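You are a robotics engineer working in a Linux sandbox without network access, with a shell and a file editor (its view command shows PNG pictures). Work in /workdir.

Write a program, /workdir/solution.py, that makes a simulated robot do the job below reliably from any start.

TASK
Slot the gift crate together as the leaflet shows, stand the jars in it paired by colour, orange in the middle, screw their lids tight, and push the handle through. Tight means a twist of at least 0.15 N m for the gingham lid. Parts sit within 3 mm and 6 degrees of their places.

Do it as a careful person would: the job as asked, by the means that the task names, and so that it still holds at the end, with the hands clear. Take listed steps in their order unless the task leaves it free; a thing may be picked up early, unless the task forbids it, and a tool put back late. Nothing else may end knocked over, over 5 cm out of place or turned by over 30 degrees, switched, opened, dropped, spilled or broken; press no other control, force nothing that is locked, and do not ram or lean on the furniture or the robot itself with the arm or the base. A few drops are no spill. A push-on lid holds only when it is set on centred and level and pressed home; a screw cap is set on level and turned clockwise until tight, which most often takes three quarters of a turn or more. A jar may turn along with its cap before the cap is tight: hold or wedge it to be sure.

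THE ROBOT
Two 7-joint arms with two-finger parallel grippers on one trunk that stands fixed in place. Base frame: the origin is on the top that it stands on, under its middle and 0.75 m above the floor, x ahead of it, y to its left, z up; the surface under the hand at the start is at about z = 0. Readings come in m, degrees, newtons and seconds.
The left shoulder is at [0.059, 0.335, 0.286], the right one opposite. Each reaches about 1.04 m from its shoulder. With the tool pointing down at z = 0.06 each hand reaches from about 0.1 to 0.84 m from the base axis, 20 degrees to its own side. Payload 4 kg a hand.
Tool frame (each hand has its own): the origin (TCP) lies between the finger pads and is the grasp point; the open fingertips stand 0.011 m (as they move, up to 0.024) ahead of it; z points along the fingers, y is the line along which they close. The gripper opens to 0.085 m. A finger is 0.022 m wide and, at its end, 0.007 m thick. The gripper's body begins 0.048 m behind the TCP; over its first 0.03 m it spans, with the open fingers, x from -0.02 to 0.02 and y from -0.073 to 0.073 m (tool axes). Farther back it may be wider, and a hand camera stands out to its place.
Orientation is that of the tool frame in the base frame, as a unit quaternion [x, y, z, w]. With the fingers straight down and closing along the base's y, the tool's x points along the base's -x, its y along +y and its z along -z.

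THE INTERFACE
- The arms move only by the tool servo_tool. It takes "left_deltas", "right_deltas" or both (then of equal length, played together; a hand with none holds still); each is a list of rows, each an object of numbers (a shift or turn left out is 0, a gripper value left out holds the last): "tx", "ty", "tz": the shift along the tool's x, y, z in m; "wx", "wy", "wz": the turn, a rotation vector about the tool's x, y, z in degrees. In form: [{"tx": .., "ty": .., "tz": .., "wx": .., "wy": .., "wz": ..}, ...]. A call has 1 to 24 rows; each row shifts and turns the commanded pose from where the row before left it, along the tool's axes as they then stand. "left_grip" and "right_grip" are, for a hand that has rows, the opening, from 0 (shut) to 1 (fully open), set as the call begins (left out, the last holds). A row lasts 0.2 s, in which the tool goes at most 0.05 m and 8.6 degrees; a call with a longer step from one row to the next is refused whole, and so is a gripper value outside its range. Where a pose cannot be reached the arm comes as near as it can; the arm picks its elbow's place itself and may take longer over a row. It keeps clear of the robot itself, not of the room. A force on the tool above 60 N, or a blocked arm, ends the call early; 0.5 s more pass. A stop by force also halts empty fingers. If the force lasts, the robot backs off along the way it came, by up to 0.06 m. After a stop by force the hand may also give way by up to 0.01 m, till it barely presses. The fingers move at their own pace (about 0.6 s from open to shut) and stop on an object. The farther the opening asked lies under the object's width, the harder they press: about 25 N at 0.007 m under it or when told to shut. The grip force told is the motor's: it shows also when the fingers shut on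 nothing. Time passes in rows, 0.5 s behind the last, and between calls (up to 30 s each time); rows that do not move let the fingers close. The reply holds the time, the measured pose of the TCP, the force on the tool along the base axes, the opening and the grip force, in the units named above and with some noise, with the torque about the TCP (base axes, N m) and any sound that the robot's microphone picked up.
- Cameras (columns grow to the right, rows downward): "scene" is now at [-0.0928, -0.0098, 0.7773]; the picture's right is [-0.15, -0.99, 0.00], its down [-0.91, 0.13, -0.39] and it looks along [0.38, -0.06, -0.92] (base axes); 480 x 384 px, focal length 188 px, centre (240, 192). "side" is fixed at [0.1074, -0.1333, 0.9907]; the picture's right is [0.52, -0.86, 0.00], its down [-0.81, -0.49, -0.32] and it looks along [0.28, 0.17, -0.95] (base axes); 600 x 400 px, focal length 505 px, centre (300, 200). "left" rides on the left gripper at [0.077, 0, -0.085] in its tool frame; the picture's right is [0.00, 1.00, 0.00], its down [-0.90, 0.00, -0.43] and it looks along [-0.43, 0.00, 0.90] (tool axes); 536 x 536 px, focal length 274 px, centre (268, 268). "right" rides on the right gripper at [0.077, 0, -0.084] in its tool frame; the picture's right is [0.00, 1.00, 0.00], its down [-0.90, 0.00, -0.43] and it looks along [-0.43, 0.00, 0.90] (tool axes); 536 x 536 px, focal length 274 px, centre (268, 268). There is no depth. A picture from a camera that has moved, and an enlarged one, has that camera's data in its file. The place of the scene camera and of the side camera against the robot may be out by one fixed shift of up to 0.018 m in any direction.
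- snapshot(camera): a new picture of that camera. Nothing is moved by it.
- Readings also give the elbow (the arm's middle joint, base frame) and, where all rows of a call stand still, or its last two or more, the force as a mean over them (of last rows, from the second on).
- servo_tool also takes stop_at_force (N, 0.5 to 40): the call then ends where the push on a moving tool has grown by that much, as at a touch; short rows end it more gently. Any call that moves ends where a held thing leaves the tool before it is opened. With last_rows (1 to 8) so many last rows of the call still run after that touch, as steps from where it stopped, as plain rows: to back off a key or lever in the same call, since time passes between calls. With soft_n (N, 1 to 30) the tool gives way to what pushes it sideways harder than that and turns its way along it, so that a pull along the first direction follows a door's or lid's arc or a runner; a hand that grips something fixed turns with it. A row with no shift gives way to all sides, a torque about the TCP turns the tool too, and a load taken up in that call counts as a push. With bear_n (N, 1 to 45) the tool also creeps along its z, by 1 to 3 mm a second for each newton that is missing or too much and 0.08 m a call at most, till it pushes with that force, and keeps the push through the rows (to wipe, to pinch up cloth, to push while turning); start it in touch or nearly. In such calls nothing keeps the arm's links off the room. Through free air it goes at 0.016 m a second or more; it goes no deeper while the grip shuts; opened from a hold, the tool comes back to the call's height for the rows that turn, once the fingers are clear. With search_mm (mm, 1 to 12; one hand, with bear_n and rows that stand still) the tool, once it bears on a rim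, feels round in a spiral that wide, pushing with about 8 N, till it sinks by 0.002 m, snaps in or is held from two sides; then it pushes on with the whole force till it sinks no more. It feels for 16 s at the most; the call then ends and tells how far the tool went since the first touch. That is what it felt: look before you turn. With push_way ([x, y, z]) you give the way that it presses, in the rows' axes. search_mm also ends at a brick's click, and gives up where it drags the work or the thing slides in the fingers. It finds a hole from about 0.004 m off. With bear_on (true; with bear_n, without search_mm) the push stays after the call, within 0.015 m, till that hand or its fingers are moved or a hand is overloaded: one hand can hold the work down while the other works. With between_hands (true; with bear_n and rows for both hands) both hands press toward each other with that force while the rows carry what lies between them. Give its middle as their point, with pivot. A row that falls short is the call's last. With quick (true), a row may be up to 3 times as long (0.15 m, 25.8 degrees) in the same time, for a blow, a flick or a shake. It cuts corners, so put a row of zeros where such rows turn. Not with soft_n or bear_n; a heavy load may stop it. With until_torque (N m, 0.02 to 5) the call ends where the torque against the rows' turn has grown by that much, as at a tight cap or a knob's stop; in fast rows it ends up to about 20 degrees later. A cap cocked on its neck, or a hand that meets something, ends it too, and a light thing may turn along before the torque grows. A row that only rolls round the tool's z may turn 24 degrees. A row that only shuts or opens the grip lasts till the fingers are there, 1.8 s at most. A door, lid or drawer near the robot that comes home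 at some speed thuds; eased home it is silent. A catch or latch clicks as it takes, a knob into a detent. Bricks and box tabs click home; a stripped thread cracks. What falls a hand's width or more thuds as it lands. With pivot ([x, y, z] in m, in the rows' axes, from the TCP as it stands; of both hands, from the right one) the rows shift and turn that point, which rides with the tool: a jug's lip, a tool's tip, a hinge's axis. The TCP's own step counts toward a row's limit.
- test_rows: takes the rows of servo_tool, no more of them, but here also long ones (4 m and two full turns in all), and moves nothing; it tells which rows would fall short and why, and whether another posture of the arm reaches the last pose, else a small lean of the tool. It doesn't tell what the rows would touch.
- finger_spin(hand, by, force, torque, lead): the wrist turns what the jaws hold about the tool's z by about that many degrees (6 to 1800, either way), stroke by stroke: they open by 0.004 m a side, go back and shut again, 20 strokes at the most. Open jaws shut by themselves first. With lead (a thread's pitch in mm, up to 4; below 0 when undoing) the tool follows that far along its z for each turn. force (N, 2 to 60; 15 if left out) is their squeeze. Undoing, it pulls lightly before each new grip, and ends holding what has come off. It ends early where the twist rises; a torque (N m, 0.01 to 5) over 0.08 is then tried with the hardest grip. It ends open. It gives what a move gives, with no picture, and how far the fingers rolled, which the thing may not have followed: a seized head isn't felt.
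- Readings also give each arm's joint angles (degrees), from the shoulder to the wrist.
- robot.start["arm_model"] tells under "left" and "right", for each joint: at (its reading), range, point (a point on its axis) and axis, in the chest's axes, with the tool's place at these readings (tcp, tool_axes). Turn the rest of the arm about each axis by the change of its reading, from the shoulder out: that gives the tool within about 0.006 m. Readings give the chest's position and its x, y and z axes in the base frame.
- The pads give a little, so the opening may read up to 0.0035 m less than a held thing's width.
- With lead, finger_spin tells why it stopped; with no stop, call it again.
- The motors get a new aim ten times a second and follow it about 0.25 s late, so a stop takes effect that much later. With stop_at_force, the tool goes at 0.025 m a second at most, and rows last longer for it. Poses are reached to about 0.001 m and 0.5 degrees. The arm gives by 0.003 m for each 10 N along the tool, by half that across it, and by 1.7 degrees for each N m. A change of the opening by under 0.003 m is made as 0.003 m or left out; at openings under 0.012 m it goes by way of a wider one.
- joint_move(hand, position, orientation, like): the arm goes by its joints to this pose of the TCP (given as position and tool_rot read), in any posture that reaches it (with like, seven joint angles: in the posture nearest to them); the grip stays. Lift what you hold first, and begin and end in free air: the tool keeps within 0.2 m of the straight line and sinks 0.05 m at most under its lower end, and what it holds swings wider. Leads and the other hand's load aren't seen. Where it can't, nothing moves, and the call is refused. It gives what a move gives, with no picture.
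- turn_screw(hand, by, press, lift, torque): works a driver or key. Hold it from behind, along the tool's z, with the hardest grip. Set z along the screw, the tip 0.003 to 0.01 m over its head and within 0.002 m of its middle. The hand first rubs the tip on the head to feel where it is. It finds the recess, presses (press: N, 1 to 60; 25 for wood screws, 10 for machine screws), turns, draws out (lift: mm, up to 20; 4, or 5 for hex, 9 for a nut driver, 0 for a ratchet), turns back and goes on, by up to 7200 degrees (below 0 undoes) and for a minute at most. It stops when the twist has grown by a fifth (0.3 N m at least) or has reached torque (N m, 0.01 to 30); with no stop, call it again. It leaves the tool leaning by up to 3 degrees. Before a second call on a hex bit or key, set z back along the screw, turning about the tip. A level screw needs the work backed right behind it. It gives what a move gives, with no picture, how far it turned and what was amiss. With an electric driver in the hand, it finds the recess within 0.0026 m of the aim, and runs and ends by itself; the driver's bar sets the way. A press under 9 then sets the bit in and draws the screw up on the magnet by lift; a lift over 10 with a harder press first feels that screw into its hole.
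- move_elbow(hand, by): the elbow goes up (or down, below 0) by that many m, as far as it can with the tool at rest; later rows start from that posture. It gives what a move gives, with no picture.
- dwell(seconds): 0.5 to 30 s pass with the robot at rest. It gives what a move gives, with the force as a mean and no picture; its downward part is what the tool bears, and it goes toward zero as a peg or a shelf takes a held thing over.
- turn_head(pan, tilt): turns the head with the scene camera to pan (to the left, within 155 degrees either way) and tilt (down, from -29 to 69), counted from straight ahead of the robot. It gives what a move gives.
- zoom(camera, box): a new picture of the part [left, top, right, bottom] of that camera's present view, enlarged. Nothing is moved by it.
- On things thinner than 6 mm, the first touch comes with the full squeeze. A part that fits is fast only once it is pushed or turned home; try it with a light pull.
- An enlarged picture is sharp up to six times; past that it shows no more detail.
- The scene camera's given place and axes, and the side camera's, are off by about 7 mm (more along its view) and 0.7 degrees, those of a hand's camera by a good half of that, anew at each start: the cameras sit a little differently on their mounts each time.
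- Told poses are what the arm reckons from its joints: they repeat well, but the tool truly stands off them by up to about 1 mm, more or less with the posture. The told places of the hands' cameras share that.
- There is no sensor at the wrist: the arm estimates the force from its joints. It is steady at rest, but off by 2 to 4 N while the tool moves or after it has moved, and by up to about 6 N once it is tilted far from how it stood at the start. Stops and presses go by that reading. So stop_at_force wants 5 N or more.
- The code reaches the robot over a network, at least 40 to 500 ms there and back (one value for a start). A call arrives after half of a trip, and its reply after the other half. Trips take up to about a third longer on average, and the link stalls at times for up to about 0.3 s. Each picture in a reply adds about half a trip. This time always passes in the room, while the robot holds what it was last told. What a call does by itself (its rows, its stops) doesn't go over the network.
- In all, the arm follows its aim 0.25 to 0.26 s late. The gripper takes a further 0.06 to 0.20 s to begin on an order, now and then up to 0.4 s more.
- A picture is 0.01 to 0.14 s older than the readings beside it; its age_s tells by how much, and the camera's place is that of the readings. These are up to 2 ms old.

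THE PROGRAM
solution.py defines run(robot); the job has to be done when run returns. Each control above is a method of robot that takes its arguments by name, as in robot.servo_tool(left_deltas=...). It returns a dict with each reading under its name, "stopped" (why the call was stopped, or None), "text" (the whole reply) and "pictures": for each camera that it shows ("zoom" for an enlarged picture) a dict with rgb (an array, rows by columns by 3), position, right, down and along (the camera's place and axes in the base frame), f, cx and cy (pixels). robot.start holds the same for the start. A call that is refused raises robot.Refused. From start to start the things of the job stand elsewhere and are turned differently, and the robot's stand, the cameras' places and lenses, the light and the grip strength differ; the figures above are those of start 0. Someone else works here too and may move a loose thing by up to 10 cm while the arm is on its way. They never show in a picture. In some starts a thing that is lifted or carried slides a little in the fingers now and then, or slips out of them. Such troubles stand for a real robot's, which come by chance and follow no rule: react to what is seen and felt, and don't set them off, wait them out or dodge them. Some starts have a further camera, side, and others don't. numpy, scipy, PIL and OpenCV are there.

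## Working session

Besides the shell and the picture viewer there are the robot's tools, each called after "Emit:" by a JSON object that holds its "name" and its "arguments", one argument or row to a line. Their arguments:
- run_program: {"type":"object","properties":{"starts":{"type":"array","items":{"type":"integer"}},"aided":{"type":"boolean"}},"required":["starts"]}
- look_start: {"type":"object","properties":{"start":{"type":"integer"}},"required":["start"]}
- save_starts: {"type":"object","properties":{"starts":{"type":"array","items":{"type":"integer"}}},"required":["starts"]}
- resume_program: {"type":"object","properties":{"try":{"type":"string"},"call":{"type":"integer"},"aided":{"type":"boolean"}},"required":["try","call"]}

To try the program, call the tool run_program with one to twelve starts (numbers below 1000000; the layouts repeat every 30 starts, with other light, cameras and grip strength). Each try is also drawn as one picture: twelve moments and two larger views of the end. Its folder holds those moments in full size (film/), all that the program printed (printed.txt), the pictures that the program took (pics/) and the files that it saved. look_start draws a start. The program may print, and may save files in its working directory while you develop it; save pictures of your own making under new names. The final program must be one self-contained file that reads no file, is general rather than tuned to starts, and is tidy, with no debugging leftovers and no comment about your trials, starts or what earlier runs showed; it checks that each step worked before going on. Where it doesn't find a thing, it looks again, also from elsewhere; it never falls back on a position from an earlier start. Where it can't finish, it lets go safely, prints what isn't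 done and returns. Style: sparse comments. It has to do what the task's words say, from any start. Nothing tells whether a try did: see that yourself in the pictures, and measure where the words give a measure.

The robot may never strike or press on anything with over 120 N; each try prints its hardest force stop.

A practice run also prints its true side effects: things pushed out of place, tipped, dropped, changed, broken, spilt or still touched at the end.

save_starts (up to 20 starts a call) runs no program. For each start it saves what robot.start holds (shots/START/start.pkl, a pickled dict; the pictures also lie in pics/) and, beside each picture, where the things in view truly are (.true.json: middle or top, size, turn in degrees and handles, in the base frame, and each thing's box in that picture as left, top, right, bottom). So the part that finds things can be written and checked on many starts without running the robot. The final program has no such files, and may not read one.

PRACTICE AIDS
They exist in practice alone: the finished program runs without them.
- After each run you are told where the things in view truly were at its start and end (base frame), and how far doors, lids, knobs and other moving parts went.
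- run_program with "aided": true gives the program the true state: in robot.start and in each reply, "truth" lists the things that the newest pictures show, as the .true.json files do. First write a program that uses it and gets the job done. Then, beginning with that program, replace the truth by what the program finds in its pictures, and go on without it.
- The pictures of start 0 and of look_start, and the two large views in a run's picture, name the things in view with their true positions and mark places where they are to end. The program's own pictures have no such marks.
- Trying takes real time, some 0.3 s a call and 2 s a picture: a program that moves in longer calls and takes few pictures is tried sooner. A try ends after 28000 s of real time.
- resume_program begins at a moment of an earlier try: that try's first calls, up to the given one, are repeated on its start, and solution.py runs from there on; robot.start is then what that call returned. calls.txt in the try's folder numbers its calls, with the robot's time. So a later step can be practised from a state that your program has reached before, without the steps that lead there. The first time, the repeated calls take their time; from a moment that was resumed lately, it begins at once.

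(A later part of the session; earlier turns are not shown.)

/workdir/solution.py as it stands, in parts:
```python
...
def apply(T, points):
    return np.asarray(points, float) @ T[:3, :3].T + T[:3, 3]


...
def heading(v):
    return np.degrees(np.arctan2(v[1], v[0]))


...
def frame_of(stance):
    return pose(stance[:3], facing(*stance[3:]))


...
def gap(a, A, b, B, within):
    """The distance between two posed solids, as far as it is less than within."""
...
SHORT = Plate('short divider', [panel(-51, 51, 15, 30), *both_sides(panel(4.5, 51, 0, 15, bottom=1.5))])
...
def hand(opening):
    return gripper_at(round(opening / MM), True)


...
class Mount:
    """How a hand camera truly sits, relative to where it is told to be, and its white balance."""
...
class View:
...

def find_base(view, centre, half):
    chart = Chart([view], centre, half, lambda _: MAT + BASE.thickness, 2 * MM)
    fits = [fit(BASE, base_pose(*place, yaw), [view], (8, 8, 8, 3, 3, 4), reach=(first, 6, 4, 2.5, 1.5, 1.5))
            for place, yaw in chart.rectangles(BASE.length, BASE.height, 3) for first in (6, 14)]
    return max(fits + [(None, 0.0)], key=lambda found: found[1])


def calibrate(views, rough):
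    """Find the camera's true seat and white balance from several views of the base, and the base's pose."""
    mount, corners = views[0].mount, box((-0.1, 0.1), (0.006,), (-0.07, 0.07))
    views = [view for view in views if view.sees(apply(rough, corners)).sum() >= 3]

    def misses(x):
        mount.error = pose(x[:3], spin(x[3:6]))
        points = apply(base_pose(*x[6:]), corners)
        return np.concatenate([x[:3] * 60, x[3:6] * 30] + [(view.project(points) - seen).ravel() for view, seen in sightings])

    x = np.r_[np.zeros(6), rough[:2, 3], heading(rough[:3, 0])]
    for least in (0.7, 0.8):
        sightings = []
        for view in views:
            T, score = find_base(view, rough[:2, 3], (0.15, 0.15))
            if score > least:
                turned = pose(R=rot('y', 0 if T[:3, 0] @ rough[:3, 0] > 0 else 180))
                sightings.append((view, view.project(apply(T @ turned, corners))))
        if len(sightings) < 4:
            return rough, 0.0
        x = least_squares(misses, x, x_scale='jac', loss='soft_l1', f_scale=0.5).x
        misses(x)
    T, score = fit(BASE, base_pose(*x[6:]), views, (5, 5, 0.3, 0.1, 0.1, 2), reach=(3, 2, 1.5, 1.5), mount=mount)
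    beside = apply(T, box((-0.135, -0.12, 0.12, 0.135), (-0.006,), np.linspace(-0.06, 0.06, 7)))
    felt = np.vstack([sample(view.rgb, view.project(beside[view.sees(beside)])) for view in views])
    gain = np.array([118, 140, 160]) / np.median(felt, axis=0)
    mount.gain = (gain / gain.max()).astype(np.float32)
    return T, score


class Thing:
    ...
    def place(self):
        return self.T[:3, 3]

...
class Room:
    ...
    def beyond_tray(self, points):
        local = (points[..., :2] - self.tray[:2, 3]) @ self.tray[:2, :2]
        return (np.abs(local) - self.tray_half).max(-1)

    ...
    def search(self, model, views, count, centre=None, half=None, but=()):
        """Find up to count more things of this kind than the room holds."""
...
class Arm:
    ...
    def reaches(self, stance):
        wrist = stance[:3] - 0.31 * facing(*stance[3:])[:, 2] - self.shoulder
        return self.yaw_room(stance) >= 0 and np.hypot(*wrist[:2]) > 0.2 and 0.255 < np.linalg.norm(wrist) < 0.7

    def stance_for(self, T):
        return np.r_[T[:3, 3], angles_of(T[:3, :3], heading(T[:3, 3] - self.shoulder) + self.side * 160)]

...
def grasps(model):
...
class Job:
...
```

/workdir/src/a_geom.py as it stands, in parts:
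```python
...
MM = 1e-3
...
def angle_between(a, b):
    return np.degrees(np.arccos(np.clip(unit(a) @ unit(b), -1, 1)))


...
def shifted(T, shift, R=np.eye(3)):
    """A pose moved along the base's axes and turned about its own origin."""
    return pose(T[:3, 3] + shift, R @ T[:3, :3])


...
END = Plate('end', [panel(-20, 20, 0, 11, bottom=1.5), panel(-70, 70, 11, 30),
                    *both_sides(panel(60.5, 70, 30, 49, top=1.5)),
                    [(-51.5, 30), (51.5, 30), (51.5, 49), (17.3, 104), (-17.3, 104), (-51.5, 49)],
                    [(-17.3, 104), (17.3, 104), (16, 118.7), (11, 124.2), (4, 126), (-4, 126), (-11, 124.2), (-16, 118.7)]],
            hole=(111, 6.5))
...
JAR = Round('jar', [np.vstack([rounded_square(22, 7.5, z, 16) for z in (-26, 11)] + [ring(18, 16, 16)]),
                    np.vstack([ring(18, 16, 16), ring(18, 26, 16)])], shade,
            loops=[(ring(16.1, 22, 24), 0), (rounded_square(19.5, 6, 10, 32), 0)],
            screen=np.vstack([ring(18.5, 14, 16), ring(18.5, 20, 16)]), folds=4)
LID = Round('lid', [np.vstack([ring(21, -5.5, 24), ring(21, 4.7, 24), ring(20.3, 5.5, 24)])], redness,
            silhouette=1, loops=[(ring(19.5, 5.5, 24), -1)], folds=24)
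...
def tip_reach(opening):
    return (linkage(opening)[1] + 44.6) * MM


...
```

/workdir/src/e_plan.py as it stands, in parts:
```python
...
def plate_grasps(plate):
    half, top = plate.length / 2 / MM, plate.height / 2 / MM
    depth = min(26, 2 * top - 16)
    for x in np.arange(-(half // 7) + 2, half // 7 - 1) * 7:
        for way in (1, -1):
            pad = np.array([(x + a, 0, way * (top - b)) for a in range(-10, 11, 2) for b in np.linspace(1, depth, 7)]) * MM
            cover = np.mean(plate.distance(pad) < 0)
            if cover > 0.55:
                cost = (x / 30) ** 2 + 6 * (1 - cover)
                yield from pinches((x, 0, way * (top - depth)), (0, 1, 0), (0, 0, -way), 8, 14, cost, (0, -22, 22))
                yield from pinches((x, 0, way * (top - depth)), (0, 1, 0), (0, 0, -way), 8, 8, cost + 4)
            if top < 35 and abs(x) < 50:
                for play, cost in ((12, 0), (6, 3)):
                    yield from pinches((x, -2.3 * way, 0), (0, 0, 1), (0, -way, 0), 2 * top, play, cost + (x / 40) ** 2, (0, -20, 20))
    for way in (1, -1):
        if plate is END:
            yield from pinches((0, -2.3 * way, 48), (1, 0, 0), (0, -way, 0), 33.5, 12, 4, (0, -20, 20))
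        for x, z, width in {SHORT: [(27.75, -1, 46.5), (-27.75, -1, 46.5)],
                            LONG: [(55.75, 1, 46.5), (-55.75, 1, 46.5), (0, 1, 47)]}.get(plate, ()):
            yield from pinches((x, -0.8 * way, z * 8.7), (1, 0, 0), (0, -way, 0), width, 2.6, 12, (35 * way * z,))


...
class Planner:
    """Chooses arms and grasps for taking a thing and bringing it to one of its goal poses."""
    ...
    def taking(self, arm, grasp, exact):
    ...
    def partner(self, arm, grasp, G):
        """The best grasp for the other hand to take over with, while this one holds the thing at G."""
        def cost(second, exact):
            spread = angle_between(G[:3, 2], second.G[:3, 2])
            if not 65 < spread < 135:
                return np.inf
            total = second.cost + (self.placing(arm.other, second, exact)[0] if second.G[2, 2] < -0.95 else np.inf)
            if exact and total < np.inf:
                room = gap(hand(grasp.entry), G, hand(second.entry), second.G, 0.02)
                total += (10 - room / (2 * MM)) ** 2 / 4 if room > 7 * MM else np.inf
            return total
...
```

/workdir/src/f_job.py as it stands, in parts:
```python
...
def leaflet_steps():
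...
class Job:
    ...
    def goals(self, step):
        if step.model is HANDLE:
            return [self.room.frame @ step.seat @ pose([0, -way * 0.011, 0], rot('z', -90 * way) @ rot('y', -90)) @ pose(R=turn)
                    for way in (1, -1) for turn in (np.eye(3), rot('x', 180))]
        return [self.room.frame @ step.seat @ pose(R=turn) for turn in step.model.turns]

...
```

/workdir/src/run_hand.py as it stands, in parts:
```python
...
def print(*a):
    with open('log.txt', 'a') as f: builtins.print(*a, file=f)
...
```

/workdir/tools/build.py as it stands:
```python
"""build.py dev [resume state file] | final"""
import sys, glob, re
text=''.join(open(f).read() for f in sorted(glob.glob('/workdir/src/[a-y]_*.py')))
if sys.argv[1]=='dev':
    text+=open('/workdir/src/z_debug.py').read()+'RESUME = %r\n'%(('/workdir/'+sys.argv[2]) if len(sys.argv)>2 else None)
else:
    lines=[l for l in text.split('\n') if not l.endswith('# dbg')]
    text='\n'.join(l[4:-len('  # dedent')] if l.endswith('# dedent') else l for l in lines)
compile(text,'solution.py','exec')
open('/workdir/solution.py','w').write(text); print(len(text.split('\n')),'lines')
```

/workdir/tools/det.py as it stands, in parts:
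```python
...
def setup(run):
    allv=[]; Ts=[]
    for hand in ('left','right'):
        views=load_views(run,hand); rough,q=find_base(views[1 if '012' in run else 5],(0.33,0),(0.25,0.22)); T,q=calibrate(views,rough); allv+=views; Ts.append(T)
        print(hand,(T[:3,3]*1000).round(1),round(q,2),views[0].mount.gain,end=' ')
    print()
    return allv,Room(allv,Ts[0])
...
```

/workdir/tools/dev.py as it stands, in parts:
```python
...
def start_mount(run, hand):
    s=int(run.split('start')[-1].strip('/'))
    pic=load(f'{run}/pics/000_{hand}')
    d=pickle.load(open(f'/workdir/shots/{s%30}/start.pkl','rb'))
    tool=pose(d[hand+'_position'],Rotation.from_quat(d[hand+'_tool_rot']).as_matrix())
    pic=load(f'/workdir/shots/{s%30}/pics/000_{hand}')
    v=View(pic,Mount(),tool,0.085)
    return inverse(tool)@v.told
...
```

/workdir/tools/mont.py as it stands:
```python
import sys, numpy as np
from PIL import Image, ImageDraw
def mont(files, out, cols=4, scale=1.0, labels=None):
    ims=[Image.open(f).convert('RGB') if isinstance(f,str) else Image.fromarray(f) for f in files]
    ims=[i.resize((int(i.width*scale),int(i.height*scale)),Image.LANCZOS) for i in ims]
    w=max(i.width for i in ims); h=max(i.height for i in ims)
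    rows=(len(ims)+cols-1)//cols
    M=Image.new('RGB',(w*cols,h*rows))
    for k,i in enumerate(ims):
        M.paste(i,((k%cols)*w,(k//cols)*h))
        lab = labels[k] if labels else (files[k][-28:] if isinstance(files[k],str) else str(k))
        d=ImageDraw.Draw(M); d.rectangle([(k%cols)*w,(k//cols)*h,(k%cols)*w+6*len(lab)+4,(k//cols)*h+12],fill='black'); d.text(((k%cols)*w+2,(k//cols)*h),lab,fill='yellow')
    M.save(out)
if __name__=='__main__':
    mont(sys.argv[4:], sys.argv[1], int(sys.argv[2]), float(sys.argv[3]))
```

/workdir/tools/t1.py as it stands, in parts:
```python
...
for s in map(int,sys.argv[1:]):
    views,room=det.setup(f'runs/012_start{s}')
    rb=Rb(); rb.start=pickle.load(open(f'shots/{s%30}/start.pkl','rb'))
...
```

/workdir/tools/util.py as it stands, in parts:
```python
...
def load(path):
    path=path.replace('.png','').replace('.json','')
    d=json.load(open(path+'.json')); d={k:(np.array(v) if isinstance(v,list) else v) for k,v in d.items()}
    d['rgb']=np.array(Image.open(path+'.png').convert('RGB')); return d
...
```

```bash
cd /workdir && cat > tools/off.py <<'EOF'
import sys,time; sys.path.insert(0,'tools'); sys.path.insert(0,'.')
import solution as S, det, dev, pickle, numpy as np
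from solution import *
from dev import draw, draw_solid, mont, load, truth
S.trace=lambda *a: print(*map(S.fmt,a))
for name in ('View','Mount'): setattr(dev,name,getattr(S,name))
for n in ('find_base','calibrate','Room'): setattr(det,n,getattr(S,n))
class Rb: pass
def survey_job(s):
    views,room=det.setup(f'runs/012_start{s}')
    rb=Rb(); rb.start=pickle.load(open(f'shots/{s%30}/start.pkl','rb'))
    job=Job(rb); job.room=room
    for a in job.arms: a.stance=a.park; a.tool=frame_of(a.park)
    return job,views
def replay(run):
    d=pickle.load(open(run+'/looks.pkl','rb')); mounts={}
    for n,(e,g) in d['mounts'].items(): mounts[n]=S.Mount(); mounts[n].error,mounts[n].gain=e,g
    import glob; out=[]
    files={n:sorted(f for f in glob.glob(f'{run}/pics/*_{n}.png') if not f.endswith(f'/000_{n}.png')) for n in mounts}
    for n in files: files[n].sort(key=lambda f:int(f.split('/')[-1].split('_')[0]))
    for l in d['looks']:
        f=files[l['arm']].pop(0)
        v=S.View(load(f),mounts[l['arm']],l['tool'],l['opening'],[(hand(l['other'][0]),l['other'][1])]); v.info=l; v.file=f; v.call=l['call']; out.append(v)
    return out
EOF
cat > tools/t2.py <<'EOF'
from off import *
for s in (30,42,43,49):
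    job,views=survey_job(s); room=job.room
    print('tray x',room.tray[:3,3],room.tray_half,heading(room.tray[:3,0]),'leaflet',room.leaflet.model.corners[0])
    for th in room.search(SHORT,views,2):
        if th.place[0]<0.54: continue
        print(th.T.round(3)[:3], room.beyond_tray(apply(th.T,th.model.corners)).min())
        for g in grasps(SHORT):
            tool=th.T@g.G
            if g.width>0.04 and tool[2,2]<-0.5:
                print([round(1000*min(gap(hand(o),tool,f.model,f.T,0.02) for o in (g.entry,g.width)),1) for f in room.fixtures+[th]], job.arms[1].stance_for(tool), [a.reaches(a.stance_for(tool)) for a in job.arms])
EOF
python3 tools/t2.py
```

```text
left [340.3  -0.5  15. ] 0.93 [0.9102 0.9274 1.    ] right [339.7  -1.   15.6] 0.95 [0.8658 0.9171 1.    ] 
tray x [ 0.3993 -0.0014  0.    ] [0.3781 0.1491] 89.76421356201172 leaflet [ 0.6023 -0.2525  0.    ]
[[-0.053  0.012  0.999  0.567]
 [ 0.999  0.002  0.053 -0.057]
 [-0.002  1.    -0.013  0.004]] 0.0012502062433587813
[np.float64(3.2), np.float64(2.5), 20.0, np.float64(-0.3)] [  0.5539  -0.0296   0.0276   3.0965 -34.2831  -0.1167] [np.True_, np.True_]
[np.float64(3.2), np.float64(2.5), np.float64(20.0), np.float64(-0.3)] [   0.5539   -0.0296    0.0276 -176.9035   34.2831    0.1167] [np.True_, np.True_]
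[np.float64(3.3), np.float64(4.7), 20.0, np.float64(-0.3)] [  0.5568  -0.085    0.0277   3.0965 -34.2831  -0.1167] [np.True_, np.True_]
[np.float64(3.3), np.float64(4.7), np.float64(20.0), np.float64(-0.3)] [   0.5568   -0.085     0.0277 -176.9035   34.2831    0.1167] [np.True_, np.True_]
left [340.    0.4  15. ] 0.94 [0.785  0.8956 1.    ] right [339.2  -0.2  15.5] 0.94 [0.8444 0.9241 1.    ] 
tray x [0.3985 0.0009 0.    ] [0.379 0.148] 90.0 leaflet [ 0.5977 -0.2358  0.    ]
left [340.3   1.2  15.3] 0.92 [0.8728 0.9237 1.    ] right [341.9   0.8  14.9] 0.93 [0.8154 0.8932 1.    ] 
tray x [0.4012 0.0002 0.    ] [0.1492 0.3811] 0.26525554060935974 leaflet [ 0.587 -0.262  0.   ]
[[-0.013  0.011  1.     0.568]
 [ 1.    -0.003  0.013 -0.027]
 [ 0.003  1.    -0.011  0.003]] 0.0024201164341620396
[np.float64(2.3), np.float64(3.1), np.float64(14.3), np.float64(-0.3)] [  0.5561   0.0002   0.0267   0.6637 -34.3961   0.191 ] [np.True_, np.True_]
[np.float64(2.3), np.float64(3.1), np.float64(14.3), np.float64(-0.3)] [   0.5561    0.0002    0.0267 -179.3363   34.3961   -0.191 ] [np.True_, np.True_]
[np.float64(2.2), np.float64(3.6), np.float64(14.0), np.float64(-0.3)] [  0.5569  -0.0553   0.0265   0.6637 -34.3961   0.191 ] [np.True_, np.True_]
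[np.float64(2.2), np.float64(3.6), np.float64(14.0), np.float64(-0.3)] [   0.5569   -0.0553    0.0265 -179.3363   34.3961   -0.191 ] [np.True_, np.True_]
left [340.9  -0.   14.9] 0.94 [0.8226 0.9161 1.    ] right [340.8  -0.5  15. ] 0.93 [0.8816 0.9372 1.    ] 
tray x [0.4009 0.0033 0.    ] [0.3826 0.1488] 89.65485382080078 leaflet [ 0.5839 -0.2429  0.    ]
[[-0.    -0.232  0.973  0.566]
 [ 1.    -0.004 -0.001  0.172]
 [ 0.004  0.973  0.232  0.008]] -0.00021387790358248782
[np.float64(5.1), np.float64(0.0), np.float64(17.4), np.float64(-0.3)] [  0.549    0.2001   0.028   -0.2718 -48.4181   0.3728] [np.True_, np.True_]
[np.float64(5.1), np.float64(2.8), np.float64(17.4), np.float64(-0.3)] [   0.549     0.2001    0.028  -180.2718   48.4181   -0.3728] [np.True_, np.True_]
[np.float64(4.9), np.float64(-0.2), np.float64(17.4), np.float64(-0.3)] [  0.5491   0.1446   0.0277  -0.2718 -48.4181   0.3728] [np.True_, np.True_]
[np.float64(4.9), np.float64(2.4), np.float64(17.4), np.float64(-0.3)] [   0.5491    0.1446    0.0277 -180.2718   48.4181   -0.3728] [np.True_, np.True_]
```

```bash
cd /workdir && cat > tools/t2.py <<'EOF'
from off import *
job,views=survey_job(30); room=job.room
th=max(room.search(SHORT,views,2),key=lambda t:t.place[0]); room.things.append(th)
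P=Planner(room,th,job.goals(job.steps[6]),views)
arm=job.arms[1]
for g in grasps(SHORT):
    c=P.taking(arm,g,True)
    if c<np.inf:
        print(c,g.G[:3,3],g.G[:3,2],P.partner(arm,g,g.G)[0])
        print([(round(s.G[0,3]*1000),round(1000*gap(hand(g.entry),g.G,hand(s.entry),s.G,0.02),1), round(angle_between(g.G[:3,2],s.G[:3,2]))) for s in grasps(SHORT) if s.G[2,2]<-0.99 and s.entry>0.02])
EOF
python3 tools/t2.py | cut -c1-600
```

```text
left [340.3  -0.5  15. ] 0.93 [0.9102 0.9274 1.    ] right [339.7  -1.   15.6] 0.95 [0.8658 0.9171 1.    ] 
35.15299976449994 [ 0.0278  0.0234 -0.0122] [ 0.     -0.8192  0.5736] 3.2862673611111104
[(-35, np.float64(14.4), 125), (-35, np.float64(14.4), 125), (-28, np.float64(7.4), 125), (-28, np.float64(7.4), 125), (-21, np.float64(0.5), 125), (-21, np.float64(0.5), 125), (-14, np.float64(-1.3), 125), (-14, np.float64(-1.3), 125), (-7, np.float64(-3.2), 125), (-7, np.float64(-3.2), 125), (0, np.float64(-3.2), 125), (0, np.float64(-3.2), 125), (7, np.float64(-2.9), 125), (7, np.float64(-2.8), 125), (14, np.float64(-0.3), 125), (14, np.float64(-0.3), 125), (21, np.float64(6.8), 125), (21, np.float64(6.8), 125), (28, np.float64(13.3), 125), (28, np.float64(13.3), 125), (35, np.float64(6.2),
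34.297443292516476 [ 0.0278  0.0234 -0.0122] [ 0.     -0.8192  0.5736] 3.2862673611111104
[(-35, np.float64(14.4), 125), (-35, np.float64(14.4), 125), (-28, np.float64(7.4), 125), (-28, np.float64(7.4), 125), (-21, np.float64(0.5), 125), (-21, np.float64(0.5), 125), (-14, np.float64(-1.3), 125), (-14, np.float64(-1.3), 125), (-7, np.float64(-2.8), 125), (-7, np.float64(-2.8), 125), (0, np.float64(-3.2), 125), (0, np.float64(-3.2), 125), (7, np.float64(-3.2), 125), (7, np.float64(-3.2), 125), (14, np.float64(-0.3), 125), (14, np.float64(-0.3), 125), (21, np.float64(6.8), 125), (21, np.float64(6.8), 125), (28, np.float64(13.3), 125), (28, np.float64(13.3), 125), (35, np.float64(6.2),
30.743082344088627 [-0.0278  0.0234 -0.0122] [ 0.     -0.8192  0.5736] 3.2862673611111104
[(-35, np.float64(6.2), 125), (-35, np.float64(6.2), 125), (-28, np.float64(13.3), 125), (-28, np.float64(13.3), 125), (-21, np.float64(6.8), 125), (-21, np.float64(6.8), 125), (-14, np.float64(-0.3), 125), (-14, np.float64(-0.3), 125), (-7, np.float64(-2.8), 125), (-7, np.float64(-2.9), 125), (0, np.float64(-3.2), 125), (0, np.float64(-3.2), 125), (7, np.float64(-3.2), 125), (7, np.float64(-3.2), 125), (14, np.float64(-1.3), 125), (14, np.float64(-1.3), 125), (21, np.float64(0.5), 125), (21, np.float64(0.5), 125), (28, np.float64(7.4), 125), (28, np.float64(7.4), 125), (35, np.float64(14.4), 
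29.218731641894717 [-0.0278  0.0234 -0.0122] [ 0.     -0.8192  0.5736] 3.2862673611111104
[(-35, np.float64(6.2), 125), (-35, np.float64(6.2), 125), (-28, np.float64(13.3), 125), (-28, np.float64(13.3), 125), (-21, np.float64(6.8), 125), (-21, np.float64(6.8), 125), (-14, np.float64(-0.3), 125), (-14, np.float64(-0.3), 125), (-7, np.float64(-3.2), 125), (-7, np.float64(-3.2), 125), (0, np.float64(-3.2), 125), (0, np.float64(-3.2), 125), (7, np.float64(-2.8), 125), (7, np.float64(-2.8), 125), (14, np.float64(-1.3), 125), (14, np.float64(-1.3), 125), (21, np.float64(0.5), 125), (21, np.float64(0.5), 125), (28, np.float64(7.4), 125), (28, np.float64(7.4), 125), (35, np.float64(14.4), 
```

```bash
cd /workdir && sed -i 's/cost, (0, -22, 22))/cost, (0, -12, 12, -24, 24))/; s/if second.G\[2, 2\] < -0.95 else/if second.G[2, 2] < -0.9 else/' src/e_plan.py && python3 tools/build.py dev && python3 tools/t1.py 30 2>&1 | cut -c1-150 | tail -n +11
```

```text
1763 lines
plan long divider 23.44 (left [  0.2316   0.2376   0.0326 106.868  -17.5168  -8.6367] 0.042)
   handover 1.3315792310538639 [0.0468 0.0239 0.    ] [-0.0126  0.      0.0275]
   put 0.9 [  0.3403   0.0122   0.0635 -89.9589  12.       0.    ] 3.8s
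plan short divider 10.54 (left [ 0.2246  0.0734  0.0438 60.1817 11.5025  0.7514] 0.022)
   put 8.1 [ 0.3697 -0.0284  0.0635  0.0411 12.      0.    ] 2.4s
plan short divider 45.77 (right [   0.5568   -0.085     0.0277 -176.9035   34.2831    0.1167] 0.0491)
   handover 14.64758332833313 [-0.0278  0.0234 -0.0122] [-0.035   0.      0.0281]
   put 4.5 [  0.3053   0.0275   0.0641   0.0411 -24.       0.    ] 2.3s
plan jar 3.718 (right [  0.4373  -0.249    0.0749 -73.5268  -3.3401  -3.8925] 0.05)
   put 3.6 [  0.3683   0.0556   0.0868 -74.9589  -0.       0.    ] 0.3s
plan jar 9.513 (right [  0.5123  -0.1707   0.0734 -89.566    0.4674  -0.9006] 0.05)
   put 9.5 [  0.3123   0.0555   0.0868 -89.9589  -0.       0.    ] 0.7s
plan jar 1.946 (right [  0.5117  -0.2504   0.0733 -89.1533  -2.0353   3.9025] 0.05)
   put 1.8 [  0.3683  -0.0004   0.0868 -89.9589  -0.       0.    ] 0.3s
plan jar 3.02 (right [  0.4365  -0.3309   0.0739 -51.7164   0.536    0.8611] 0.05)
   put 3.0 [  0.3123  -0.0005   0.0868 -59.9589  -0.       0.    ] 0.4s
plan jar 2.832 (right [   0.5122   -0.3316    0.073  -194.3535    1.4374   -3.745 ] 0.05)
   put 2.8 [   0.3684   -0.0564    0.0868 -104.9589   -0.        0.    ] 0.2s
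plan jar 8.702 (right [  0.4363  -0.17     0.0749 -90.7273  -1.6395   1.626 ] 0.05)
   put 8.7 [  0.3124  -0.0565   0.0868 -89.9589  -0.       0.    ] 0.7s
plan lid 3.831 (right [   0.3607   -0.1705    0.0373 -251.8115   -0.4023    0.0325] 0.056)
   put 3.0 [  0.3683   0.0556   0.0943 -74.9589  -0.       0.    ] 0.7s
spans ((-258 -240) (-93 -60))
plan lid 13.17 (right [  0.3582  -0.2317   0.0358 -93.9237  -0.4983   0.043 ] 0.056)
   put 10.4 [   0.3123    0.0555    0.0943 -104.9589   -0.        0.    ] 1.1s
spans ((-118 -118))
Traceback (most recent call last):
  File "/workdir/tools/t1.py", line 21, in <module>
    arm.held,arm.grasp,arm.in_hand=th,g,inverse(g.G); job.stroke_range(arm,goal); arm.held=None; goal=shifted(goal,[0,0,-.0025])
                                                      ~~~~~~~~~~~~~~~~^^^^^^^^^^
  File "/workdir/solution.py", line 1543, in stroke_range
    raise Trouble('no room to turn the lid')
solution.Trouble: no room to turn the lid
```

```bash
cd /workdir && cat > tools/t2.py <<'EOF'
from off import *
steps=leaflet_steps()
parts=[(s.model,shifted(s.seat,[0,0,-.0025*(s.model is LID)])) for s in steps[:-1]]
yaws=np.arange(0,181,5)
print(' '*14,' '.join('%3d'%y for y in yaws))
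for overlap in (7,5):
 for cell in ((28,56),(28,0)):
  for cls in ((END,),(LID,JAR)):
    row=[]
    for yaw in yaws:
        tool=frame_of(np.array([cell[0]*MM,cell[1]*MM,0.0765-overlap*MM+tip_reach(0.042),yaw,0,0]))
        row.append(min(gap(hand(o),tool,m,T,0.009) for o in (0.042,0.047) for m,T in parts if m in cls and np.linalg.norm(T[:2,3]-tool[:2,3])>0.01))
    print('%d %-8s %3s'%(overlap,cell,cls[0].name),' '.join('%3.0f'%(1000*r) for r in row))
EOF
python3 tools/t2.py
```

```text
                 0   5  10  15  20  25  30  35  40  45  50  55  60  65  70  75  80  85  90  95 100 105 110 115 120 125 130 135 140 145 150 155 160 165 170 175 180
7 (28, 56) end  -5  -6  -6  -6  -6  -6  -6  -6  -6  -6  -6  -6  -6  -5  -6  -3  -1   2   5   6   7   6   4   3   1  -1  -2  -3  -4  -4  -4  -4  -4  -4  -4  -4  -5
7 (28, 56) lid   0   0   0   0   0   1   2   4   6   8   6   4   2   1   0   0   0   0   0   0   0   0   0   1   2   4   6   8   6   4   2   1   0   0   0   0   0
7 (28, 0)  end   9   9   9   9   9   9   9   9   9   9   9   9   9   9   9   9   9   9   9   9   9   9   9   9   9   9   9   9   9   9   9   9   9   9   9   9   9
7 (28, 0)  lid   0   0   0   0   0   1   2   4   6   8   6   4   2   1   0   0   0   0   0   0   0   0   0   1   2   4   6   8   6   4   2   1   0   0   0   0   0
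5 (28, 56) end  -5  -5  -6  -6  -6  -6  -6  -6  -5  -6  -6  -6  -6  -6  -5  -3  -1   2   5   6   7   7   5   4   2  -0  -2  -3  -4  -4  -4  -4  -4  -4  -4  -4  -5
5 (28, 56) lid   2   2   1   2   2   2   3   4   6   8   6   4   3   2   2   2   1   2   2   2   1   2   2   2   3   4   6   8   6   4   3   2   2   2   1   2   2
5 (28, 0)  end   9   9   9   9   9   9   9   9   9   9   9   9   9   9   9   9   9   9   9   9   9   9   9   9   9   9   9   9   9   9   9   9   9   9   9   9   9
5 (28, 0)  lid   2   2   1   2   2   2   3   4   6   8   6   4   3   2   2   2   1   2   2   2   1   2   2   2   3   4   6   8   6   4   3   2   2   2   1   2   2
```

```bash
cd /workdir; ls; ls src tools runs; wc -l src/*.py; cat src/a_geom.py
```

```text
pics
runs
shots
solution.py
src
start0
tools
v
runs:
003_start4
004_start4
005_start4
006_start0
006_start13
006_start14
006_start19
007_start4
008_start4
009_start4
010_start4
011_start4
012_start30
012_start31
012_start37
012_start42
012_start43
012_start44
012_start45
012_start49
012_start53
012_start57
013_start4

src:
a_geom.py
b_fit.py
base0.py
c_find.py
d_arm.py
dev_motion.py
e_plan.py
f_job.py
run_hand.py
run_survey.py
z_debug.py

tools:
build.py
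calib.py
calib2.py
colstat.py
cover.py
det.py
det10.sh
dev.py
dims.py
lidv.py
mont.py
off.py
t1.py
t2.py
util.py
  365 src/a_geom.py
  181 src/b_fit.py
   51 src/base0.py
  328 src/c_find.py
  127 src/d_arm.py
   81 src/dev_motion.py
  155 src/e_plan.py
  539 src/f_job.py
   18 src/run_hand.py
   26 src/run_survey.py
   66 src/z_debug.py
 1937 total
from functools import cached_property, lru_cache

import cv2
import numpy as np
from scipy.optimize import least_squares
from scipy.spatial import ConvexHull
from scipy.spatial.transform import Rotation

MM = 1e-3
DOWN = np.diag([-1.0, 1.0, -1.0])
UP = np.array([0.0, 0.0, 1.0])
MAT = 9 * MM
LEAD = 4.5 * MM


class Trouble(Exception):
    pass


# ---------------------------------------------------------------- geometry

def rot(axis, degrees):
    R, angle, k = np.eye(3), np.radians(degrees), 'xyz'.index(axis)
    R[k - 2, k - 2] = R[k - 1, k - 1] = np.cos(angle)
    R[k - 1, k - 2], R[k - 2, k - 1] = np.sin(angle), -np.sin(angle)
    return R


def spin(vector):
    return Rotation.from_rotvec(vector).as_matrix()


def spin_of(R):
    return Rotation.from_matrix(R).as_rotvec()


def pose(p=(0, 0, 0), R=np.eye(3)):
    T = np.eye(4)
    T[:3, :3], T[:3, 3] = R, p
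    return T


def inverse(T):
    return pose(-T[:3, :3].T @ T[:3, 3], T[:3, :3].T)


def apply(T, points):
    return np.asarray(points, float) @ T[:3, :3].T + T[:3, 3]


def unit(v):
    return v / np.maximum(np.linalg.norm(v, axis=-1, keepdims=True), 1e-12)


def wrap(angle, period=360.0):
    return (angle + period / 2) % period - period / 2


def heading(v):
    return np.degrees(np.arctan2(v[1], v[0]))


def angle_between(a, b):
    return np.degrees(np.arccos(np.clip(unit(a) @ unit(b), -1, 1)))


def facing(yaw, pitch=0.0, roll=0.0):
    return rot('z', yaw) @ rot('y', pitch) @ rot('x', roll) @ DOWN


def frame_of(stance):
    return pose(stance[:3], facing(*stance[3:]))


def angles_of(R, near):
    M = R @ DOWN
    return np.array([near + wrap(heading(M[:, 0]) - near), -np.degrees(np.arcsin(np.clip(M[2, 0], -1, 1))),
                     heading(M[2, [2, 1]])])


def apart(A, B):
    """The distance and the angle between two poses."""
    cosine = (np.trace(A[:3, :3].T @ B[:3, :3]) - 1) / 2
    return np.linalg.norm(A[:3, 3] - B[:3, 3]), np.degrees(np.arccos(np.clip(cosine, -1, 1)))


def close_to(A, B, distance, degrees):
    return all(np.less(apart(A, B), (distance, degrees)))


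def shifted(T, shift, R=np.eye(3)):
    """A pose moved along the base's axes and turned about its own origin."""
    return pose(T[:3, 3] + shift, R @ T[:3, :3])


def x_up(T):
    """The pose turned about its z so that its x points as far up as it can."""
    return T @ pose(R=rot('z', heading(T[2, :2])))


class Solid:
    """A union of convex pieces, each given by its corners."""

    def __init__(self, pieces):
        self.pieces = [np.asarray(piece, float) for piece in pieces]
        self.planes = [np.unique(ConvexHull(piece).equations.round(7), axis=0) for piece in self.pieces]
        self.corners = np.vstack(self.pieces)
        self.reach = np.linalg.norm(self.corners, axis=1).max()

    @cached_property
    def skin(self):
        """Points along the edges of the pieces."""
        points = []
        for piece in self.pieces:
            for a, b in {(min(i, j), max(i, j)) for face in ConvexHull(piece).simplices for i, j in zip(face, np.roll(face, 1))}:
                points.append(np.linspace(piece[a], piece[b], min(int(np.linalg.norm(piece[a] - piece[b]) / 0.005), 30) + 2))
        points = np.vstack(points)
        return points[np.unique(np.round(points / 0.002), axis=0, return_index=True)[1]]

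    def distance(self, points):
        return np.min([(points @ eq[:, :3].T + eq[:, 3]).max(1) for eq in self.planes], axis=0)

    def hides(self, points, eye, grow):
        hidden = np.zeros(len(points), bool)
        for eq in self.planes:
            at_point = points @ eq[:, :3].T + eq[:, 3] - grow
            slope = eq[:, :3] @ eye + eq[:, 3] - grow - at_point
            cross = -at_point / np.where(np.abs(slope) < 1e-12, 1e-12, slope)
            enter = np.where(slope <= -1e-12, cross, 0).max(1)
            leave = np.where(slope > -1e-12, cross, 1).min(1)
            hidden |= np.maximum(enter, 0) < np.minimum(leave, 1)
        return hidden


def gap(a, A, b, B, within):
    """The distance between two posed solids, as far as it is less than within."""
    pairs = [(a, b, inverse(B) @ A), (b, a, inverse(A) @ B)]
    for one, other, T in pairs:
        corners = apply(T, one.corners)
        if (corners.min(0) > other.corners.max(0) + within).any() or (corners.max(0) < other.corners.min(0) - within).any():
            return within
    least = within
    for one, other, T in pairs:
        points = apply(T, one.skin)
        points = points[((points > other.corners.min(0) - within) & (points < other.corners.max(0) + within)).all(1)]
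        least = other.distance(points).min(initial=least)
    return least


def extrude(polygon, thickness):
    return np.array([(x, y, z) for y in (-thickness / 2, thickness / 2) for x, z in polygon], float)


def box(x, y, z):
    return np.array([(a, b, c) for a in x for b in y for c in z], float)


def panel(x0, x1, z0, z1, top=0.0, bottom=0.0):
    lower = [(x0, z0 + bottom), (x0 + bottom, z0), (x1 - bottom, z0), (x1, z0 + bottom)]
    upper = [(x1, z1 - top), (x1 - top, z1), (x0 + top, z1), (x0, z1 - top)]
    return (lower if bottom else lower[1:3]) + (upper if top else upper[1:3])


def both_sides(polygon):
    return [polygon, [(-x, z) for x, z in reversed(polygon)]]


def ring(radius, z, count=32):
    a = np.arange(count) * 2 * np.pi / count
    return np.c_[radius * np.cos(a), radius * np.sin(a), np.full(count, z)]


def rounded_square(half, corner, z, count=32):
    circle = ring(1.15 * half, 0, count)
    core = np.clip(circle, corner - half, half - corner)
    return core + corner * unit(circle - core) + [0, 0, z]


class Plate(Solid):
    """A flat part: x along it, y through it, z up, origin in its middle. Outlines are in mm, anticlockwise."""

    def __init__(self, name, polygons, thickness=8.0, hole=None):
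        every = np.vstack(polygons)
        centre = (every.min(0) + every.max(0)) / 2
        polygons = [(np.array(p, float) - centre) * MM for p in polygons]
        self.name, self.thickness, self.tint = name, thickness * MM, shade
        self.length, self.height = np.ptp(every, axis=0) * MM
        self.turns = [np.eye(3), rot('z', 180)]
        super().__init__([extrude(p, self.thickness) for p in polygons])
        rows = []
        across = np.array([0.0, 1.0, 0.0])
        for polygon in polygons:
            a = np.insert(polygon, 1, 0, axis=1)
            b = np.roll(a, -1, axis=0)
            span = np.linalg.norm(b - a, axis=1)
            way = unit(b - a)
            out = np.cross(across, way)
            for k in range(len(a)):
                line = a[k] + np.outer(np.arange(0.25 * MM, span[k], 0.5 * MM), way[k])
                free = np.r_[0, self.distance(line + 0.3 * MM * out[k]) > 0, 0]
                for i, j in np.flatnonzero(np.diff(free)).reshape(-1, 2):
                    size = (j - i) * 0.5 * MM
                    count = int(np.ceil(size / (9 * MM)))
                    for n in range(count * (size > 3 * MM)):
                        middle = a[k] + way[k] * (i * 0.5 * MM + size * (n + 0.5) / count)
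                        for s in (-1, 1):
                            rows.append([*(middle + across * s * self.thickness / 2), *(way[k] * size / count * 0.35),
                                         *(across * s), *out[k], 20 * MM, self.thickness])
                beside = [a[k] + 0.5 * MM * way[k] + 0.3 * MM * out[k], a[k] - 0.5 * MM * way[k - 1] + 0.3 * MM * out[k - 1]]
                if (self.distance(np.array(beside)) > 0).all():
                    rows.append([*a[k], *(across * self.thickness * 0.3), *out[k - 1], *out[k], span[k - 1], span[k]])
        if hole:
            self.hole = np.array([0, 0, (hole[0] - centre[1]) * MM])
            for out in ring(1, 0, 12)[:, [0, 2, 1]]:
                for s in (-1, 1):
                    rows.append([*(self.hole + out * hole[1] * MM + across * s * self.thickness / 2),
                                 *(np.cross(across, out) * MM), *(across * s), *(across * s), 20 * MM, -20 * MM])
        rows = np.array(rows)
        self.middles, self.halves = rows[:, :3], rows[:, 3:6]
        self.normals, self.widths = rows[:, 6:12].reshape(-1, 2, 3), rows[:, 12:]
        lengthwise = np.abs(unit(self.halves)[:, 0]) > 0.9
        self.groups = np.where(lengthwise, self.middles[:, 2] > 0, 3 + np.round(self.middles[:, 0] / self.length * 2 * 0.7))

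    def edges(self, view, T):
        """Visible edge stubs: middles, half lengths, the sign of the tint's step (0 for any) and groups."""
        eye = apply(inverse(T), view.eye)
        sight = eye - self.middles
        cosine = np.einsum('nkj,nj->nk', self.normals, unit(sight))
        pixels = self.widths * cosine * view.f / np.linalg.norm(sight, axis=1)[:, None]
        outline = (pixels.max(1) > 0) & (pixels.min(1) <= 0) & (cosine.max(1) > 0)
        crease = (pixels.min(1) > 2.5) & (np.einsum('nj,nj->n', *self.normals.transpose(1, 0, 2)) < 0.9)
        keep = np.flatnonzero(outline | crease)
        keep = keep[~self.hides(self.middles[keep], eye, -0.05 * MM)]
        return apply(T, self.middles[keep]), self.halves[keep] @ T[:3, :3].T, np.zeros(len(keep)), self.groups[keep]


class Round(Solid):
    """A turned part about z, origin in its middle, seen by its silhouette and by loops on top. Sizes in mm."""

    def __init__(self, name, pieces, tint, silhouette=None, loops=(), screen=None, folds=1):
        super().__init__([piece * MM for piece in pieces])
        self.name, self.tint, self.silhouette = name, tint, silhouette
        self.loops = [(points * MM, sign) for points, sign in loops]
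        self.screen = None if screen is None else Solid([screen * MM])
        self.height = np.ptp(self.corners[:, 2])
        self.turns = [rot('z', 360 * k / folds) for k in range(folds)]

    def edges(self, view, T):
        eye = apply(inverse(T), view.eye)
        rows = [np.zeros((0, 8))]
        for number, (points, sign) in enumerate(self.loops):
            sight = unit(eye - points)
            keep = sight[:, 2] > 0.3
            if self.screen:
                keep &= ~self.screen.hides(points, eye, 0)
            if self.silhouette is not None:
                keep &= (sight * unit(points * [1, 1, 0])).sum(1) > 0.2
            halves = (np.roll(points, -1, axis=0) - np.roll(points, 1, axis=0)) * 0.17
            rows.append(np.c_[points, halves, np.full(len(points), sign), np.full(len(points), number)][keep])
        if self.silhouette is not None:
            pixels = view.project(apply(T, self.corners))
            order = cv2.convexHull(pixels.astype(np.float32), clockwise=True, returnPoints=False)[:, 0]
            for a, b in zip(self.corners[order], self.corners[np.roll(order, -1)]):
                count = int(np.ceil(np.linalg.norm(b - a) / (9 * MM)))
                middles = a + np.outer((np.arange(count) + 0.5) / count, b - a)
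                group = 4 + (np.sign(a[2]) if count == 1 and self.height > 0.1 else 0)
                rows.append(np.c_[middles, np.tile([*((b - a) / count * 0.35), self.silhouette, group], (count, 1))])
        rows = np.vstack(rows)
        return apply(T, rows[:, :3]), rows[:, 3:6] @ T[:3, :3].T, rows[:, 6], rows[:, 7]


def shade(rgb):
    lab = cv2.cvtColor(cv2.GaussianBlur(rgb, (0, 0), 0.6) / 255, cv2.COLOR_RGB2Lab)
    return lab * np.float32([1.0, 1.3, 1.3])


def redness(rgb):
    r, g, b = cv2.split(cv2.GaussianBlur(rgb, (0, 0), 0.6))
    return 0.15 * np.maximum((r - g) - 1.2 * np.abs(g - b), -20)


def reddish(rgb):
    return cv2.morphologyEx(np.clip(redness(rgb), 0, 1), cv2.MORPH_CLOSE, np.ones((5, 5)))


def hue_mask(low, high, saturation, value=(0.1, 2.0)):
    def mask(rgb):
        h, s, v = cv2.split(cv2.cvtColor(cv2.GaussianBlur(rgb, (0, 0), 0.8) / 255, cv2.COLOR_RGB2HSV))
        return ((h - low) % 360 <= high - low) & (s >= saturation[0]) & (s < saturation[1]) & (v > value[0]) & (v < value[1])
    return mask


def plain(rgb):
    return rgb


GREEN, BLUE = hue_mask(65, 165, (0.1, 0.55)), hue_mask(175, 240, (0.1, 0.7))
WHITE = hue_mask(0, 360, (0, 0.17), (0.45, 2.0))
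JAMS = {'cherry': hue_mask(-20, 12, (0.5, 2)), 'apricot': hue_mask(14, 45, (0.35, 2)), 'grape': hue_mask(245, 320, (0.3, 2))}

END = Plate('end', [panel(-20, 20, 0, 11, bottom=1.5), panel(-70, 70, 11, 30),
                    *both_sides(panel(60.5, 70, 30, 49, top=1.5)),
                    [(-51.5, 30), (51.5, 30), (51.5, 49), (17.3, 104), (-17.3, 104), (-51.5, 49)],
                    [(-17.3, 104), (17.3, 104), (16, 118.7), (11, 124.2), (4, 126), (-4, 126), (-11, 124.2), (-16, 118.7)]],
            hole=(111, 6.5))
SIDE = Plate('side', [panel(-98, 98, 19, 38), panel(-79.5, 79.5, 0, 19, bottom=1.5),
                      *both_sides(panel(88.5, 98, 0, 19, bottom=1.5))])
LONG = Plate('long divider', [panel(-79, 79, 0, 15), panel(-23.5, 23.5, 15, 30, top=1.5),
                              *both_sides(panel(32.5, 79, 15, 30, top=1.5))])
SHORT = Plate('short divider', [panel(-51, 51, 15, 30), *both_sides(panel(4.5, 51, 0, 15, bottom=1.5))])
BASE = Plate('base', [panel(-79.5, 79.5, -70, 70), *both_sides(panel(88.5, 100, -70, 70)),
                      *both_sides(panel(79.5, 88.5, 20.5, 70)), *both_sides(panel(79.5, 88.5, -70, -20.5))], 12.0)

JAR = Round('jar', [np.vstack([rounded_square(22, 7.5, z, 16) for z in (-26, 11)] + [ring(18, 16, 16)]),
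                    np.vstack([ring(18, 16, 16), ring(18, 26, 16)])], shade,
            loops=[(ring(16.1, 22, 24), 0), (rounded_square(19.5, 6, 10, 32), 0)],
            screen=np.vstack([ring(18.5, 14, 16), ring(18.5, 20, 16)]), folds=4)
LID = Round('lid', [np.vstack([ring(21, -5.5, 24), ring(21, 4.7, 24), ring(20.3, 5.5, 24)])], redness,
            silhouette=1, loops=[(ring(19.5, 5.5, 24), -1)], folds=24)
HANDLE = Round('handle', [np.vstack([ring(r, z * s, 16) for r, z in ((6, 98.5), (5, 99.5)) for s in (-1, 1)])], shade, silhouette=0)


# ---------------------------------------------------------------- gripper

def linkage(opening):
    """The finger's joint (y, z in mm, tool frame) for an opening in m."""
    y = opening / 2 / MM + 7.6
    return y, -77.0 + np.sqrt(57.15 ** 2 - (y - 12.7) ** 2)


def tip_reach(opening):
    return (linkage(opening)[1] + 44.6) * MM


def bar(a, b, radius, half_width):
    disc = ring(radius, 0, 8)[:, :2]
    return np.array([(x, y, z) for x in (-half_width, half_width) for y, z in np.vstack([disc + a, disc + b])])


@lru_cache(None)
def gripper_at(millimetres, whole):
    inner = millimetres / 2
    y, z = linkage(millimetres * MM)
    tip = z + 44.6
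    swing = np.arcsin((y - 12.7) / 57.15)
    knuckle = np.array([30.6, -82.5]) + 31.7 * np.array([np.sin(swing + 0.97), np.cos(swing + 0.97)])
    outer = np.array([y + 17.7, z - 6.2])
    finger = [box((-11, 11), (inner, inner + 6.5), (tip - 37.5, tip)),
              box((-7.5, 7.5), (inner + 6.5, inner + 12.8), (z, tip - 6.3)),
              bar((y, z), outer, 6.2, 13.5), bar(outer, knuckle, 6.2, 13.5), bar(knuckle, (30.6, -82.5), 7, 6),
              bar((y, z), (12.7, -77), 6.2, 13.5), bar((0.7 * y + 3.8, 0.7 * z - 23), (12.7, -77), 6.2, 19.5)]
    palm = np.vstack([box((-15, 15), (-21, 21), (-47, -48)), box((-15, 15), (-42, 42), (-78, -100))])
    behind = [np.vstack([ring(39, -95, 12), ring(39, -150, 12)]), np.vstack([ring(52, -150, 12), ring(52, -340, 12)]),
              box((-56, -29), (-13, 13), (-135, -79)), box((60, 96), (-15, 15), (-116, -79)),
              box((35, 70), (-8, 8), (-122, -98)), box((0, 75), (-48, 48), (-182, -150))]
    return Solid([p * MM for p in finger + [p * [1, -1, 1] for p in finger] + [palm] + behind * whole])


def fingers(opening):
    """The part of a hand that its own camera sees."""
    return gripper_at(round(opening / MM), False)


def hand(opening):
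    return gripper_at(round(opening / MM), True)
```

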